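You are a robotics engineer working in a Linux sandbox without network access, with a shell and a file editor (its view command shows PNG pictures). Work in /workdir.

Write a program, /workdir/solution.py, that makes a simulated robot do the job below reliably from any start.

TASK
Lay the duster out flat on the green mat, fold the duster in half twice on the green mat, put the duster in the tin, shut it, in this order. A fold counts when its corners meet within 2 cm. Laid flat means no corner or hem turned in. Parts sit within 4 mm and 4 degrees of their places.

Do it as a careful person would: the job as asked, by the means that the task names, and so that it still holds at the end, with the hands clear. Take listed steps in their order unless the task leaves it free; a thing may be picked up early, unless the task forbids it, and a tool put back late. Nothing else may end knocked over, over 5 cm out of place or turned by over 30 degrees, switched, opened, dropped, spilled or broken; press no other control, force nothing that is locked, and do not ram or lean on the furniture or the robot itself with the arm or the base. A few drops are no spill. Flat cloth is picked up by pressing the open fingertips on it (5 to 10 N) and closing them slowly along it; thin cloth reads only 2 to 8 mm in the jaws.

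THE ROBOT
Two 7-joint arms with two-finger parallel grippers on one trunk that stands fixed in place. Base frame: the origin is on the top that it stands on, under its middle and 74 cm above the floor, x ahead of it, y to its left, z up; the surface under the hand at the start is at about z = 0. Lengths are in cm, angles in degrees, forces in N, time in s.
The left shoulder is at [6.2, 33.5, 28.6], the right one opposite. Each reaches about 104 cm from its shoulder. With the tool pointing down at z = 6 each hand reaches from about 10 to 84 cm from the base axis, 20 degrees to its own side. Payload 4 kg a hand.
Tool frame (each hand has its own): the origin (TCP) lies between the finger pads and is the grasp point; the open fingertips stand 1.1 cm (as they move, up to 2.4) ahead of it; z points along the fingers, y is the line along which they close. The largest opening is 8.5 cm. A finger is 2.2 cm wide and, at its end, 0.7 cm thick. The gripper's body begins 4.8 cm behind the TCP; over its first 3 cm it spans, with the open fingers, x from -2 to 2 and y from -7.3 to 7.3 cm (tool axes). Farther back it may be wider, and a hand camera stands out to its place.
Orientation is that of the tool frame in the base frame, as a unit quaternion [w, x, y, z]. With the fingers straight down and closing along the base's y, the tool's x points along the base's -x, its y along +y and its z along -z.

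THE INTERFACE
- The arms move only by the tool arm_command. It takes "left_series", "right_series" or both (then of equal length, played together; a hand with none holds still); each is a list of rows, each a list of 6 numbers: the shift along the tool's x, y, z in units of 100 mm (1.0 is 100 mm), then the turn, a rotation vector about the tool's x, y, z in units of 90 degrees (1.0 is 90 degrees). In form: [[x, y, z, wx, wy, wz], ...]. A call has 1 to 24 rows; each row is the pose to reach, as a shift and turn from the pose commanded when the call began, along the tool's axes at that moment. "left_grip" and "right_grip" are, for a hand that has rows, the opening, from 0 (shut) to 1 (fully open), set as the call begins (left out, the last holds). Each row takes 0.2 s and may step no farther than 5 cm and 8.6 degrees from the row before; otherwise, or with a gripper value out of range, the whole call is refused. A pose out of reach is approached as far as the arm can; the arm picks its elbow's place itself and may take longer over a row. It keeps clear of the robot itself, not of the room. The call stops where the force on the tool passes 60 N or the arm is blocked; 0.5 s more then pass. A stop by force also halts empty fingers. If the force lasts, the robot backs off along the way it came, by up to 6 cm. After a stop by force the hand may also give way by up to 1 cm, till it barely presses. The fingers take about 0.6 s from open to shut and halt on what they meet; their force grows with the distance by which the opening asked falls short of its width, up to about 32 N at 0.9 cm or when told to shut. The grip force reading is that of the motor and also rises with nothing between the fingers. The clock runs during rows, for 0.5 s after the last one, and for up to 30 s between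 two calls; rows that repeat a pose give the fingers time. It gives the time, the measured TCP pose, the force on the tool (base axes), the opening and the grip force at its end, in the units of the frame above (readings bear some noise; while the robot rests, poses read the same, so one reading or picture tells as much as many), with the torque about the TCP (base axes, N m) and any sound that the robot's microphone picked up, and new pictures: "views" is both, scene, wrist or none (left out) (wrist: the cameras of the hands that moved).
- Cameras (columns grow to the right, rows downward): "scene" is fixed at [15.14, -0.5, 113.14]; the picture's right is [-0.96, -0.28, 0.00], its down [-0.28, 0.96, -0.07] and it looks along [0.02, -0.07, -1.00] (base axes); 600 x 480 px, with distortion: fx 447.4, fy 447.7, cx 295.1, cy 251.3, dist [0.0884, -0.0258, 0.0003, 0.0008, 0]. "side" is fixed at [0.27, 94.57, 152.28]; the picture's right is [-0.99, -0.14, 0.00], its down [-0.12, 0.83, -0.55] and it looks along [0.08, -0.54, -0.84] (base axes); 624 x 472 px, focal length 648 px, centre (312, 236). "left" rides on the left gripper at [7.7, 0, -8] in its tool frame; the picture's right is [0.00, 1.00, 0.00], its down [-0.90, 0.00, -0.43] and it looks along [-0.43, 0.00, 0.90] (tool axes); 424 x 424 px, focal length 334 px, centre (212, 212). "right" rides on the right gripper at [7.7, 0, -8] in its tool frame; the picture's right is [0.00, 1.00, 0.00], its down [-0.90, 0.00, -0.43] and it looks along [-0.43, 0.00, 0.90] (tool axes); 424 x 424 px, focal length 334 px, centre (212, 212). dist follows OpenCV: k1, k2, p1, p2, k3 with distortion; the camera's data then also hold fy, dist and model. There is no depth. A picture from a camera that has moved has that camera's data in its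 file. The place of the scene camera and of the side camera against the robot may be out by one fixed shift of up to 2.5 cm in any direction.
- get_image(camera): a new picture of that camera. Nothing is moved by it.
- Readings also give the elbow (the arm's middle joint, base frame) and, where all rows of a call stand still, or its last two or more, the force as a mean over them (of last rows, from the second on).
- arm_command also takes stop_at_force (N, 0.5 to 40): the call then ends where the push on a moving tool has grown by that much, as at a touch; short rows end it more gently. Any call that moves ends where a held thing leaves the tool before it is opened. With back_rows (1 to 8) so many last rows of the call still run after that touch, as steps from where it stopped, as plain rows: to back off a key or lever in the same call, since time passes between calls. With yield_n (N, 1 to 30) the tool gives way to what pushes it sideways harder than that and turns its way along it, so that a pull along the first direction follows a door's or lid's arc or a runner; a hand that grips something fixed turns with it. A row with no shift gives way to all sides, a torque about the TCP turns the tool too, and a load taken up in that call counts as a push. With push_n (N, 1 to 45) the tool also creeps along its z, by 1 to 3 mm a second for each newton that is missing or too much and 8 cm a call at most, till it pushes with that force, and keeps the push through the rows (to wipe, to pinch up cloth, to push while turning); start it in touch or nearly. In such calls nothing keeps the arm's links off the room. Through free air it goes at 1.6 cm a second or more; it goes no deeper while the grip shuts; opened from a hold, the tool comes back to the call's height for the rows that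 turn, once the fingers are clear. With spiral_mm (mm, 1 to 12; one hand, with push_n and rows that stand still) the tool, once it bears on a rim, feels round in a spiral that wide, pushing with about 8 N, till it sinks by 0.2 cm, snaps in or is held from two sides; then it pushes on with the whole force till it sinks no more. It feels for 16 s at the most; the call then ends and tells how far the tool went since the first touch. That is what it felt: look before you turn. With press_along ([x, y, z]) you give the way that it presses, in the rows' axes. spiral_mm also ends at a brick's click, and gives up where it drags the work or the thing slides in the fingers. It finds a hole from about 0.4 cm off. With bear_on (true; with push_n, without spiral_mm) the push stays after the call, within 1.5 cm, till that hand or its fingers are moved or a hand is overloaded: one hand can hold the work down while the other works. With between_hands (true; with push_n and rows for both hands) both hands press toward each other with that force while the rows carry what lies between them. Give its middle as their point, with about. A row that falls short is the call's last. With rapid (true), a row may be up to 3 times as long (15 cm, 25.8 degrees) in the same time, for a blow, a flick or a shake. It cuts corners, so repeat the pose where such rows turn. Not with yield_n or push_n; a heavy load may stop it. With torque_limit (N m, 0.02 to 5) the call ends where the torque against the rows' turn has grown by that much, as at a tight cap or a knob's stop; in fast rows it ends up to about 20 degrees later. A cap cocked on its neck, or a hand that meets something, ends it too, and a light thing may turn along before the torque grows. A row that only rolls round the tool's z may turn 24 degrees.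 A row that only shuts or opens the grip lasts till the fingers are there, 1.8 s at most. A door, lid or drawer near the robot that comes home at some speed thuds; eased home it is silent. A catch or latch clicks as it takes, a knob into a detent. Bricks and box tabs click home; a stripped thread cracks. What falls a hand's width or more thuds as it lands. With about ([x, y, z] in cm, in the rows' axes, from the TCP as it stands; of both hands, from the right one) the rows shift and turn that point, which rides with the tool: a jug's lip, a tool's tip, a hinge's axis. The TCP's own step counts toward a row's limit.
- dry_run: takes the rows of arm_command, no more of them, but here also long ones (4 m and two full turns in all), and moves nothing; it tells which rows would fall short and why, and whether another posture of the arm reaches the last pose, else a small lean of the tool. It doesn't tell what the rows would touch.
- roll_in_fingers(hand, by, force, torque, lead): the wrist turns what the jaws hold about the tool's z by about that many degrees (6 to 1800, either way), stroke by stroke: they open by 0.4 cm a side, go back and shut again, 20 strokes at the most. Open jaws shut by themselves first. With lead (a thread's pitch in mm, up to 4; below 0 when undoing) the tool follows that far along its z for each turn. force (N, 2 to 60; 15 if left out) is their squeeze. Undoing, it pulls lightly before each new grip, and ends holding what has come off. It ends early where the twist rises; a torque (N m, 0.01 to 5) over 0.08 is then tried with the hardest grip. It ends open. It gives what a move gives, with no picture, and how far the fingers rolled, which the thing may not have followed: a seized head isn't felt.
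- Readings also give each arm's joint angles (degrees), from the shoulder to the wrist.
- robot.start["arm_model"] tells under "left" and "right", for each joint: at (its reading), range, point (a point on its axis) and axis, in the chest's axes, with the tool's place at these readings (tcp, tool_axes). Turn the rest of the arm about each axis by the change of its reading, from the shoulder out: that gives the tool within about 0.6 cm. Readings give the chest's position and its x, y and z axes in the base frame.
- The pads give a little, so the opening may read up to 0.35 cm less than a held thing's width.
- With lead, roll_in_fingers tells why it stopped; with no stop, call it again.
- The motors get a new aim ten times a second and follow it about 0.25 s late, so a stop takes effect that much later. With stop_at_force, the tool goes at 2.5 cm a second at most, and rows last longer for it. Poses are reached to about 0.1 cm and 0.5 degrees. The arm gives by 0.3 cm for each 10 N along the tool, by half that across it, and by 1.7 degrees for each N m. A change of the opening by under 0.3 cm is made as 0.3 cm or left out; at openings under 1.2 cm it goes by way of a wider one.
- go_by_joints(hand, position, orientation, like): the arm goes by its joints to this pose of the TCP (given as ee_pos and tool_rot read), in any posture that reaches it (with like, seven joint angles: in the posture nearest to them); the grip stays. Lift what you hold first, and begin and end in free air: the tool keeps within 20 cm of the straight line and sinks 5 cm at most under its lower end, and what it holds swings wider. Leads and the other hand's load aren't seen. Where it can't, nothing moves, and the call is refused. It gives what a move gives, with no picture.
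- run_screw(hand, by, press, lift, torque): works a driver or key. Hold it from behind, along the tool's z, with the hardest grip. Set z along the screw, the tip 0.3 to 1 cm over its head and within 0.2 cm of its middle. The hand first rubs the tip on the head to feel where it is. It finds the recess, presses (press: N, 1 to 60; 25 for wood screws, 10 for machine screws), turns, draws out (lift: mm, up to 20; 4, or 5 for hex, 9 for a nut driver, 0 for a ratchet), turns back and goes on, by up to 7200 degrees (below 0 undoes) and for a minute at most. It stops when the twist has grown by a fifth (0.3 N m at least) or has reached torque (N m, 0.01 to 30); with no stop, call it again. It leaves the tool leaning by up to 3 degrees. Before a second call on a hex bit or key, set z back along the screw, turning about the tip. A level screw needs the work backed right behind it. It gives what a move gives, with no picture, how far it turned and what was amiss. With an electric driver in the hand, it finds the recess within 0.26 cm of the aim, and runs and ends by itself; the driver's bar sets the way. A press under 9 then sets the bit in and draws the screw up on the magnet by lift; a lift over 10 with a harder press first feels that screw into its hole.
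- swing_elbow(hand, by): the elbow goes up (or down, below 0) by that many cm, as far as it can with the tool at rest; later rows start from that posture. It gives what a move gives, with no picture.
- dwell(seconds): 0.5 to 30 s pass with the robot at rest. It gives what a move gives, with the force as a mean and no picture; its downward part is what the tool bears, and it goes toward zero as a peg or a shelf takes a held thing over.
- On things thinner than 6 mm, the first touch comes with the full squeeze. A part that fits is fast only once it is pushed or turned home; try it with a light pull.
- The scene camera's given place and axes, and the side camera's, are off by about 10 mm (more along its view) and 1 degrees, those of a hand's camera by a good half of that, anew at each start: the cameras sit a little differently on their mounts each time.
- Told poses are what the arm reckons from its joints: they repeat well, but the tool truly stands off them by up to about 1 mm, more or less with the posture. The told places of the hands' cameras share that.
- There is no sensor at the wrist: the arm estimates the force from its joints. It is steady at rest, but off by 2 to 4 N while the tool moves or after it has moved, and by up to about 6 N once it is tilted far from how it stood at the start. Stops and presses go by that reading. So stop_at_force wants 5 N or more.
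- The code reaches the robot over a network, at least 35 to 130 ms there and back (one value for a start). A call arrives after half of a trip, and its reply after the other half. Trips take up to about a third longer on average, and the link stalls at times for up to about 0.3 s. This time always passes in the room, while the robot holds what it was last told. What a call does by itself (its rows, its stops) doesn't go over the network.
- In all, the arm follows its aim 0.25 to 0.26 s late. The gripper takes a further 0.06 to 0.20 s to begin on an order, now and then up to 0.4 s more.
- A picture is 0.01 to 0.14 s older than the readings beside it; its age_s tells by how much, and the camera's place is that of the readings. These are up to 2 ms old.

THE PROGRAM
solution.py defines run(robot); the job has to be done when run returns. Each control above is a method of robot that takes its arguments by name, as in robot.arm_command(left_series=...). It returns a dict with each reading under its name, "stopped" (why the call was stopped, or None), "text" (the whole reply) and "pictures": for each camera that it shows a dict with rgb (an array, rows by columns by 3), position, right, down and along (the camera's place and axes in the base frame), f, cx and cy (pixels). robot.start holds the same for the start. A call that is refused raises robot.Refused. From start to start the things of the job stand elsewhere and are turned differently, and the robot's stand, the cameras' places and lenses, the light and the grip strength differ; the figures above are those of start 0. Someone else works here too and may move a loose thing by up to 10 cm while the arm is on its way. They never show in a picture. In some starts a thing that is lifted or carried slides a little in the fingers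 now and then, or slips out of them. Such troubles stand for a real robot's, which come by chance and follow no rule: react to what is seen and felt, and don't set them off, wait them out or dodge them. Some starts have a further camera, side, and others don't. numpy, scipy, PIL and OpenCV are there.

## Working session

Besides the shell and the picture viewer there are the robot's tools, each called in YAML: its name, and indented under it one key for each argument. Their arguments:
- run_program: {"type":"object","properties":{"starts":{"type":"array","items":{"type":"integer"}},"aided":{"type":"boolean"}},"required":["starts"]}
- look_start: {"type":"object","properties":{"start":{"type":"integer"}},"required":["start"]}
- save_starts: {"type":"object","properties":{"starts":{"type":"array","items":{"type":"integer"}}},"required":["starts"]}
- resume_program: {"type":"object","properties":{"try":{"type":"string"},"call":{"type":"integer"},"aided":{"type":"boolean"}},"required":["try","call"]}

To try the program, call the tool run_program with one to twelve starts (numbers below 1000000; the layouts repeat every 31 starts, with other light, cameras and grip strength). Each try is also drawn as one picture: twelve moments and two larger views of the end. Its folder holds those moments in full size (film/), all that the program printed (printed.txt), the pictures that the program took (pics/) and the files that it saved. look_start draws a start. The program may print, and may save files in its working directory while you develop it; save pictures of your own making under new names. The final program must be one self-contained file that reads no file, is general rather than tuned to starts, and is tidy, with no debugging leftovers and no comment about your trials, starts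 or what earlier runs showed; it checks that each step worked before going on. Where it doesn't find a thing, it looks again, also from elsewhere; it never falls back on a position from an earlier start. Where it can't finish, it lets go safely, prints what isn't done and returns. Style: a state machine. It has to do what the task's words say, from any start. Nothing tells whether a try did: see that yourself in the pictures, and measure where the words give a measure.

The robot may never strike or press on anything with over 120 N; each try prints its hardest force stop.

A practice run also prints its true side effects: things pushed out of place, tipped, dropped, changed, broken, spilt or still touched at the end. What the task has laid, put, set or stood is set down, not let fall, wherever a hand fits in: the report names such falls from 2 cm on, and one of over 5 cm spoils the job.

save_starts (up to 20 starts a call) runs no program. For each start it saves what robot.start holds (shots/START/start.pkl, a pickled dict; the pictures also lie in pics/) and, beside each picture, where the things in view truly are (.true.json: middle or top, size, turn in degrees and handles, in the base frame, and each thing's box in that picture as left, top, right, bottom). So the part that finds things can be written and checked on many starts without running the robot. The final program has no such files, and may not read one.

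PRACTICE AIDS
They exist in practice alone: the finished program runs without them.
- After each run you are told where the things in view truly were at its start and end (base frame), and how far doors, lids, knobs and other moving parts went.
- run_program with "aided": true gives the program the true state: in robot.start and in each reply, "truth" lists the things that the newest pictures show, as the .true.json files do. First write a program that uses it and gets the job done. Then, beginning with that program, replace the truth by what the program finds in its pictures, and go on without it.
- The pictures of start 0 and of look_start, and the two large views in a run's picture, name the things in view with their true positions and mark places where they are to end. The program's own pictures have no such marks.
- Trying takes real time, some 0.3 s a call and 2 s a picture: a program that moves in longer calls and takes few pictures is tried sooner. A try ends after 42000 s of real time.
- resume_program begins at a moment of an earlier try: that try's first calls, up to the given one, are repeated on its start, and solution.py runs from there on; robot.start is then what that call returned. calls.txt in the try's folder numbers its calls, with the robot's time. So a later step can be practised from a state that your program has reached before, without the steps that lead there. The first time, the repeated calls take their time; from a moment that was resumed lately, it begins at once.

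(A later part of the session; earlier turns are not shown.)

```bash
cd /workdir && ls dev && wc -l dev/*.py && cat dev/main.py
```

```text
arms.py
cloth.py
core.py
eyes.py
fake.py
flat.py
fold.py
fold2.py
full.py
hands.py
lay1.py
lid1.py
main.py
old
scene.py
sight.py
spy.py
tin.py
x3.py
  205 dev/arms.py
  120 dev/cloth.py
  229 dev/core.py
   51 dev/eyes.py
   91 dev/fake.py
  148 dev/flat.py
   26 dev/fold.py
   60 dev/fold2.py
    1 dev/full.py
  143 dev/hands.py
   62 dev/lay1.py
   12 dev/lid1.py
  166 dev/main.py
  116 dev/scene.py
  191 dev/sight.py
   28 dev/spy.py
  126 dev/tin.py
   68 dev/x3.py
 1843 total


# ---------------------------------------------------------------- the job

MOST_STEPS = 48
FOLDED = SIDE / 2 + 0.2
LEFT_TO_DO = {"find_things": 0, "make_room": 0, "spread": 0, "fold_once": 1, "fold_twice": 1, "check_folds": 1,
              "put_back": 2, "stow": 2, "check_tin": 2, "shut": 3}
STEPS = ("laying the duster flat on the mat", "folding it twice", "putting it in the tin", "shutting the tin")


class Job:
    """The state machine. Each state looks whether the step before it has worked, acts, and names the next."""

    def __init__(self, robot):
        self.robot, self.arms = robot, Arms(robot)
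        self.eyes = Eyes(robot, self.arms)
        self.scene = Scene(self.arms, self.eyes)
        self.hands = Hands(self.arms, self.eyes, self.scene)
        self.spreader = Spreader(self.hands)
        self.tin_moves = self.drags = self.lays = self.tugs = self.troubles = 0
        self.layered, self.share = False, 0.0
        self.flat = self.tin_home = None

    def run(self):
        state = "find_things"
        for _ in range(MOST_STEPS):
            try:
                if state != "find_things" and self.scene.tin is None:
                    self.scene.find_boxes()
                state, self.troubles = getattr(self, state)(), 0
            except (Trouble, self.robot.Refused) as trouble:
                print(f"{state}: {trouble}")
                self.troubles += 1
                self.let_go()
                state = "spread" if state == "fold_once" else state
            if state == "done":
                return
        print("Not done:", ", ".join(STEPS[LEFT_TO_DO[state]:]))

    def let_go(self):
        """Sets down whatever the hands still hold and takes them clear."""
        arms = self.arms
        try:
            for hand in HANDS:
                if not arms.holds(hand):
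                    arms.hold([hand], 1, grip={hand: max(arms.width(hand), 2.5)})
                    if arms.where(hand)[2] < 8:
                        self.hands.lift(hand)
            holding = [hand for hand in HANDS if arms.holds(hand)]
            if len(holding) == 1 and arms.where(holding[0])[2] > 8 and arms.width(holding[0]) < 2:
                self.scene.park(OTHER[holding[0]])
                self.spreader.trail(holding[0], self.scene.mat.yaw - 105, hanging=True)
            elif holding:
                arms.move({hand: arms.where(hand) * (1 - UP) + 1.5 * UP for hand in holding}, step=0.5, stop_at_force=5)
                arms.hold(holding, 2, grip={hand: arms.width(hand) + 2.2 for hand in holding})
                self.hands.lift(*holding)
        except (Trouble, self.robot.Refused):
            arms.hold(HANDS, 2, grip=dict.fromkeys(HANDS, 4.0))
        self.scene.mind(*(box for box in (self.scene.tin, self.scene.lid) if box))

    def start_over(self):
        self.layered, self.drags, self.lays, self.tugs = True, 0, 0, 0
        return "make_room"

    def shift_tin(self, zones, worth):
        """Moves the tin out of some zones, as near its own place as they allow; False if it may stay."""
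        scene = self.scene
        scene.measure(scene.tin)
        self.tin_home = self.tin_home or Rect(scene.tin.centre, scene.tin.yaw, TIN_SIDE)
        goal, gain = free_place(scene.tin, self.tin_home, scene.lid, zones)
        self.tin_moves = self.tin_moves + 1 if gain > worth and self.tin_moves < 3 else 0
        if self.tin_moves:
            move_tin(self.arms, scene, goal)
        return self.tin_moves > 0

    def find_things(self):
        self.arms.set_posture("right", PARK["right"])
        self.scene.find_mat()
        self.scene.find_boxes()
        return "make_room"

    def make_room(self):
        mat = self.scene.mat
        zones = [Rect(mat.at(5, -2), mat.yaw, mat.size + [10, 12]), Rect(mat.at(0, -30), mat.yaw, (28, 24))]
        return "make_room" if self.shift_tin(zones, 12) else "spread"

    def spread(self):
        spreader, mat, outline = self.spreader, self.scene.mat, self.scene.find_duster()
        sheet = outline.fit((SIDE, SIDE))
        tips = outline.corner_tips(sheet)
        share, (slack, bulge) = outline.area / SIDE**2, outline.flaws(tips)
        allowed = min(1.3 + 0.25 * self.lays, 2.6)
        flat = share > 0.985 - allowed / 40 and slack < allowed and bulge < 0.7 * allowed
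        if flat and spare(sheet, mat) > -0.4 - 0.15 * self.tugs:
            self.flat = outline, tips
            return "fold_once"
        self.tugs += 1
        if flat and self.tugs < 10:
            spreader.place(outline, sheet, tips)
        elif share > 0.86 and bulge < 1.4 and self.tugs < 6 and share > self.share + 0.005:
            self.share = share
            spreader.smooth(outline, tips)
            return "spread"
        else:
            self.tugs, heaped = 0, outline.centre[1] < mat.centre[1] - 22 or self.scene.tin.outside(outline.centre) < 0
            pair = None if heaped else spreader.plan_lay(outline, self.layered and share < 0.6, self.troubles)
            self.layered = share < 0.6 and pair is not None and not self.layered
            if pair:
                self.lays += 1
                spreader.lay(outline, pair)
            else:
                self.drags += 1
                spreader.drag(outline, self.drags - 1)
        self.share = 0.0
        return "spread"

    def fold_once(self):
        self.tugs = 0
        fold(self.hands, *self.flat, AT_HEM)
        return "fold_twice"

    def folded_shape(self, outline, length):
        """The rectangle that the duster fills when folded to a length, or None where its corners do not meet."""
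        shape = outline.fit((FOLDED, length))
        short, over = outline.misfit(shape)
        return shape if short < 2.2 and over < 1.5 else None

    def fold_twice(self):
        outline = self.scene.find_duster()
        strip = self.folded_shape(outline, SIDE)
        if strip is None or self.scene.mat.outside(strip.corners()).max() > 1.5:
            return self.start_over()
        fold(self.hands, outline, [Tip(corner, 0, 0) for corner in strip.corners()], AT_EDGE)
        return "check_folds"

    def check_folds(self):
        return "put_back" if self.folded_shape(self.scene.find_duster(), FOLDED) else self.start_over()

    def put_back(self):
        return "put_back" if self.shift_tin([Rect(self.scene.duster, self.scene.mat.yaw, FOLDED + 3)], 3) else "stow"

    def stow(self):
        outline = self.scene.find_duster()
        packet = self.folded_shape(outline, FOLDED)
        if packet is None:
            return self.start_over()
        stow_packet(self.hands, outline, packet.facing(self.scene.mat.yaw))
        return "check_tin"

    def check_tin(self):
        sight = self.scene.measure(self.scene.tin)
        return "shut" if lies_in_tin(sight, self.scene.tin) else self.start_over()

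    def shut(self):
        scene = self.scene
        scene.measure(scene.lid)
        if put_lid_on(self.arms, scene):
            scene.measure(scene.lid)
            if dist(scene.lid.centre, scene.tin.centre) < 1.0:
                return "done"
        return "check_tin"


def run(robot):
    Job(robot).run()
```

```bash
cd /workdir && cat dev/flat.py && cat dev/cloth.py
```

```text
# ---------------------------------------------------------------- laying flat

POSTS = (((6, 33), 4.7), ((0, 0), 5.4), ((6, -33), 4.7))
# The edge that the fingers hold ends so far ahead of them.
FLOP = 4.5
# Distance before the end and height of the hands on their way down; the lower hem first skims the table.
LAY_PATH = ((32, 30), (31, 24.8), (26, 23.2), (21, 20), (15, 15), (8, 9), (2.5, 4.2), (0, 2.0))
# Places against the mat's middle, each with the height at which hanging cloth passes it.
DRAG_PATH = (((6, -22), 38), ((9, -10), 25), ((15, 1), 13), ((16.5, 13), 1.2))


def spare(sheet, mat):
    """How far (cm) a sheet lies inside the mat and off the robot's feet."""
    feet = [sheet.outside(np.array(centre)) - radius for centre, radius in POSTS]
    return min(0.5 - mat.outside(sheet.corners()).max(), *feet)


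def resting_place(sheet, mat):
    """The place on the mat that has room for a sheet and takes the least turning."""
    def cost(v):
        room = min(spare(Rect(v[:2], v[2], sheet.size), mat), 1.5)
        return ((v[2] - sheet.yaw) / 40)**2 + dist(v[:2], sheet.centre) / 200 - room

    starts = [np.r_[mat.centre, sheet.yaw + turn] for turn in (-30, 0, 30)]
    fits = [minimize(cost, v, method="Nelder-Mead", options={"initial_simplex": v + np.eye(4, 3) * 3, "xatol": 0.05})
            for v in starts]
    v = min(fits, key=lambda fit: fit.fun).x
    return Rect(v[:2], v[2], sheet.size)


class Spreader:
    """Opens the duster and places it on the mat."""

    def __init__(self, hands):
        self.hands, self.arms, self.scene = hands, hands.arms, hands.scene

    def trail(self, hand, inward, hanging):
        """Draws the cloth that one hand holds over the mat, so that it trails behind and opens."""
        start = self.arms.where(hand)
        route, place, facing = [start + UP * (max(38 - start[2], 0) if hanging else 0.4)], start[:2], inward
        for spot, z in DRAG_PATH[0 if hanging else 1:]:
            spot = self.scene.mat.at(*spot)
            facing = nearest(heading(place - spot) if len(route) > hanging else self.scene.mat.yaw - 105, facing)
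            yaw = start[3] + facing - inward
            route.append(pose(spot, z if hanging else 1.2, yaw + roll_excess(hand, spot, yaw)))
            place = spot
        self.hands.carry({hand: route})
        self.hands.let_go(hand)

    def drag(self, outline, attempt):
        """Takes the duster by one point and trails it: flat where it lies before the mat, else hanging."""
        mat, tin = self.scene.mat, self.scene.tin
        way = unit(mat.yaw + 75)
        tips = outline.tips + [outline.farthest(heading(way) + turn) for turn in (0, -90, 180, 90)]
        hanging = attempt > 1 or (outline.centre - mat.centre) @ way > -15 or tin.outside(outline.rim).min() < 0.5
        if tin.outside(outline.centre) < 0:
            tips = [Tip(tin.centre - ON_TOP.depth * unit(tin.yaw), tin.yaw, 0)]
            self.scene.mind(self.scene.lid)
        plans = []
        for tip in tips:
            later = [(mat.at(*DRAG_PATH[-1][0]), nearest(mat.yaw - 97 - tip.inward, 0))]
            hand, p, cost = self.hands.nearer_hand(tip, ON_TOP, later, "left")
            plans.append((cost - 3 * tip.quality - (0 if hanging else tip.place @ way), hand, p, tip))
        plans.sort(key=lambda plan: plan[0])
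        _, hand, p, tip = plans[attempt % 2 if hanging and len(plans) > 1 else 0]
        self.scene.park(OTHER[hand])
        self.hands.take(hand, p, tip, ON_TOP, outline)
        self.trail(hand, tip.inward, hanging)
        self.scene.mind(tin, self.scene.lid)
        self.scene.duster = mat.at(11, -2)

    def plan_lay(self, outline, gentle, skip):
        """A pair of tips to lift the duster by: the best but for skip, or None if there is none."""
        tips = outline.tips + [outline.farthest(direction) for direction in range(0, 360, 45)]
        lines = []
        for right, left in product(tips, repeat=2):
            line = left.place - right.place
            along, length = nearest(heading(line), 45), np.linalg.norm(line)
            if length > 12 and -55 < along < 130:
                side = np.sign(cross(line, outline.centre - right.place))
                askew = nearest(np.array([right.inward - side * 45, left.inward - side * 135]), along) - along
                merit = (right.quality + 0.1) * (left.quality + 0.1) * np.exp(-askew @ askew / 60**2)
                lines.append((merit * min(length / SIDE, 1)**2 * (1 if side > 0 else 0.7), along, {"left": left, "right": right}))
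        plans = []
        for merit, along, tips in sorted(lines, key=lambda line: -line[0])[:8]:
            pinches, later, sheet = {}, {}, self.laying_place()
            for hand, side in zip(HANDS, (1, -1)):
                off = nearest(along + 90 + side * 90 - tips[hand].inward, 0)
                square = tips[hand].quality > 0.3 and 15 < abs(off) < 85 and not gentle
                pinches[hand] = AT_CORNER._replace(askew=45 * np.sign(off)) if square else ON_TOP._replace(askew=off)
                later[hand] = [(sheet.at(side * 12.8, SIDE / 2), sheet.yaw - along + off - pinches[hand].askew)]
            pair = Pair(self.hands, tips, pinches, later)
            if pair.cost < 14:
                plans.append((merit * np.exp(-pair.cost / 8), pair))
        return sorted(plans, key=lambda plan: -plan[0])[skip % len(plans)][1] if plans else None

    def laying_place(self):
        """Where both hands have room to lay the duster down: over the mat's far edge."""
        return Rect(self.scene.mat.at(8, -3.5), self.scene.mat.yaw + 14, SIDE)

    def lay(self, outline, pair):
        """Lifts the duster by two tips till it hangs, stretches it and trails it down."""
        sheet, along = self.laying_place(), pair.along
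        pair.take(outline)
        pair.span = min(pair.span, 22.5)
        pair.go([(pair.middle, 5, pair.along, 0)])
        for hand in HANDS:
            pair.yaws[hand] += nearest(along - pair.tips[hand].inward - pair.pinches[hand].askew, 0, 180) + pair.along - along
        stops = [(sheet.at(0, SIDE / 2 - FLOP - before), z, sheet.yaw, 0) for before, z in LAY_PATH]
        pair.go([(pair.middle, 20, pair.along, 0), (sheet.at(2, -12), 34, sheet.yaw, 0)])
        pair.stretch(27)
        pair.go(stops[:1])
        pair.go(stops[1:], step=1.8)
        pair.release(5.5)
        self.scene.duster = sheet.centre

    def tug(self, outline, tip, shift, turn=0.0):
        """Slides a corner along under the pressing fingertips."""
        arms, end = self.arms, tip.place + shift + PRESSING.depth * unit(tip.inward + turn)
        hand, p, _ = self.hands.nearer_hand(tip, PRESSING, [(end, turn)], "right")
        self.scene.park(OTHER[hand])
        if self.hands.hover(hand, p, PRESSING.opening).differs(outline):
            raise Trouble("the duster is not where it was")
        push = arms.bear_on(hand, p, PRESSING.opening, PRESSING.push) + PRESSING.push
        rows = arms.steer({hand: turned(arms.where(hand), end, turn)}, fixed_end=False)
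        arms.press(hand, arms.trace(rows, 1.5, 6)[hand], push)
        self.hands.lift(hand)
        self.scene.duster = outline.centre + shift / 2

    def smooth(self, outline, tips):
        """Draws the shorter diagonal out to its length, by the end that has more room."""
        def cost(k):
            beyond = tips[k].place - 2 * unit(tips[k].inward)
            return (self.hands.nearer_hand(tips[k], PRESSING, (), "right")[2] + max(self.scene.mat.outside(beyond), 0) / 2
                    + dist(tips[k].place, tips[k - 1].place) / 2 + dist(tips[k].place, tips[k - 3].place) / 2)

        lengths = [dist(tips[k].place, tips[k + 2].place) for k in (0, 1)]
        k = min(np.argmin(lengths) + [0, 2], key=cost)
        self.tug(outline, tips[k], (min(lengths) - DIAGONAL - 0.4) * unit(tips[k].inward))

    def place(self, outline, sheet, tips):
        """Slides the flat duster wholly onto the mat, by the corner that has the longest way out."""
        goal = resting_place(sheet, self.scene.mat)
        shifts = goal.corners() - [tip.place for tip in tips]
        k = np.argmin([shift @ unit(tip.inward) - np.linalg.norm(shift) / 2 for shift, tip in zip(shifts, tips)])
        self.tug(outline, tips[k], shifts[k], goal.yaw - sheet.yaw)


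# ---------------------------------------------------------------- the duster's outline

SIDE = 27.8
DIAGONAL = 39.1
RIM_STEP = 0.1


class Tip:
    """A point of the outline that juts out; quality tells how much it looks like a plain corner."""

    def __init__(self, place, inward, quality):
        self.place, self.inward, self.quality = place, inward, quality


def line_through(points):
    """Middle of points and their direction, from the first to the last."""
    middle = points.mean(0)
    along = np.linalg.svd(points - middle, full_matrices=False)[2][0]
    return middle, along * np.sign(along @ (points[-1] - points[0]))


def cross(a, b):
    return a[..., 0] * b[..., 1] - a[..., 1] * b[..., 0]


class Outline(Chart):
    """The duster as seen from above: its rim, anticlockwise in even steps, and its tips."""

    def __init__(self, sights, centre, reach, z=0.3):
        super().__init__(sights, "yellow", centre, reach, RIM_STEP, z)
        self.keep_largest(RIM_STEP)
        self.tips, self.open = [], np.zeros(len(self.rim), bool)
        if self.area > 4:
            rim = gaussian_filter1d(self.rim[::-1], 1.5, axis=0, mode="wrap")
            walked = np.r_[0, np.linalg.norm(np.diff(rim, axis=0), axis=1).cumsum()]
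            self.rim = np.c_[tuple(np.interp(np.arange(0, walked[-1], RIM_STEP), walked, c) for c in rim.T)]
            self.open = self.read(cv2.erode(np.uint8(self.seen | self.mask), self.disc(0.4)), self.rim) > 0
            self.centre = self.xy[self.mask].mean(0)
            self.find_tips()

    def stretch(self, first, last):
        return np.arange(first, last) % len(self.rim)

    def find_tips(self):
        before, after = self.rim - np.roll(self.rim, 12, 0), np.roll(self.rim, -12, 0) - self.rim
        turn = np.degrees(np.arctan2(cross(before, after), (before * after).sum(1)))
        for i in np.flatnonzero((turn > 32) & (turn == maximum_filter1d(turn, 25, mode="wrap"))):
            if not self.open[self.stretch(i - 20, i + 20)].all():
                continue
            (a, to_tip), (b, away) = (line_through(self.rim[self.stretch(i + k, i + k + 17)]) for k in (-21, 5))
            angle = 180 - np.degrees(np.arctan2(cross(to_tip, away), to_tip @ away))
            apex = a + to_tip * cross(b - a, away) / max(cross(to_tip, away), 0.2)
            blunt = np.linalg.norm(self.rim[self.stretch(i - 5, i + 6)] - apex, axis=1).min()
            quality = np.exp(-((angle - 88) / 26)**2 - (max(blunt - 0.2, 0) / 0.3)**2)
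            self.tips.append(Tip(apex if blunt < 0.4 else self.rim[i], heading(away - to_tip), quality))

    def fit(self, size):
        """The rectangle of a size whose sides follow most of the outline without cutting through it."""
        rim, half = self.rim[self.open | (self.open.sum() < 30)][::3], np.asarray(size) / 2
        tries = []
        for yaw in range(0, 180, 2):
            axes = np.array([unit(yaw), unit(yaw + 90)])
            along = self.rim @ axes.T
            tries += [Rect(np.array(c) @ axes, yaw, size) for c in product(*zip(along.min(0) + half, along.max(0) - half))]
        gaps = np.array([rect.outside(rim) for rect in tries])
        best = tries[(np.exp(-(gaps / 0.5)**2) - 2 * (gaps > 0.8)).sum(1).argmax()]
        v = least_squares(lambda v: Rect(v[:2], v[2], size).outside(rim), np.r_[best.centre, best.yaw],
                          loss="cauchy", f_scale=0.3, max_nfev=20).x
        return Rect(v[:2], v[2], size)

    def tip_near(self, place, within):
        """The most corner-like tip near a place, if there is one."""
        return max((t for t in self.tips if dist(t.place, place) < within), key=lambda t: t.quality, default=None)

    def shows(self, place, within):
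        """Whether nothing hides the outline near a place."""
        return self.open[np.linalg.norm(self.rim - place, axis=1) < within].all()

    def corner_tips(self, rect):
        """The tips at a rectangle's corners; where there is none, the outline's nearest point stands in."""
        tips = []
        for k, corner in enumerate(rect.corners()):
            tip = self.tip_near(corner, 3.5)
            place = tip.place if tip else self.rim[np.linalg.norm(self.rim - corner, axis=1).argmin()]
            tips.append(Tip(place, rect.yaw + 225 + 90 * k, tip.quality + 0.01 if tip else 0))
        return tips

    def farthest(self, direction):
        """The point of the outline that lies farthest in a direction."""
        place = self.rim[(self.rim @ unit(direction)).argmax()]
        return Tip(place, heading(self.centre - place), 0)

    def rim_toward(self, place, direction):
        """Where a line from a place inside the outline leaves it."""
        offsets = self.rim - place
        return self.rim[(offsets @ unit(direction) / np.linalg.norm(offsets, axis=1)).argmax()]

    def misfit(self, rect):
        """How far (cm) the outline falls short of a rectangle at the most, and how far it juts out of it."""
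        gaps = rect.outside(self.rim[self.open])
        return -gaps.min(initial=0), gaps.max(initial=0)

    def flaws(self, tips):
        """By how much (cm) the diagonals between four tips fall short, and the outline bulges beyond them."""
        corners = np.array([tip.place for tip in tips])
        sides = np.roll(corners, -1, 0) - corners
        beyond = cross(self.rim[self.open][:, None] - corners, sides) / np.maximum(np.linalg.norm(sides, axis=1), 1)
        return DIAGONAL - np.linalg.norm(corners[:2] - corners[2:], axis=1).min(), beyond.max(initial=0)

    def differs(self, earlier):
        """Whether this outline, as far as it is seen, is not where an earlier one was."""
        rims = [self.rim[self.open][::5], earlier.rim[earlier.open][::5]]
        rims[1] = rims[1][self.read(cv2.erode(np.uint8(self.seen), self.disc(1.0)), rims[1]) > 0]
        rims[0] = rims[0][earlier.read(cv2.erode(np.uint8(earlier.seen), self.disc(1.0)), rims[0]) > 0]
        if not len(self.rim):
            return True
        gaps = np.hstack([np.linalg.norm(a[:, None] - b[::3], axis=-1).min(1) for a, b in zip(rims, (earlier.rim, self.rim))])
        return len(gaps) > 0 and np.mean(gaps > 1.5) > 0.35
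```

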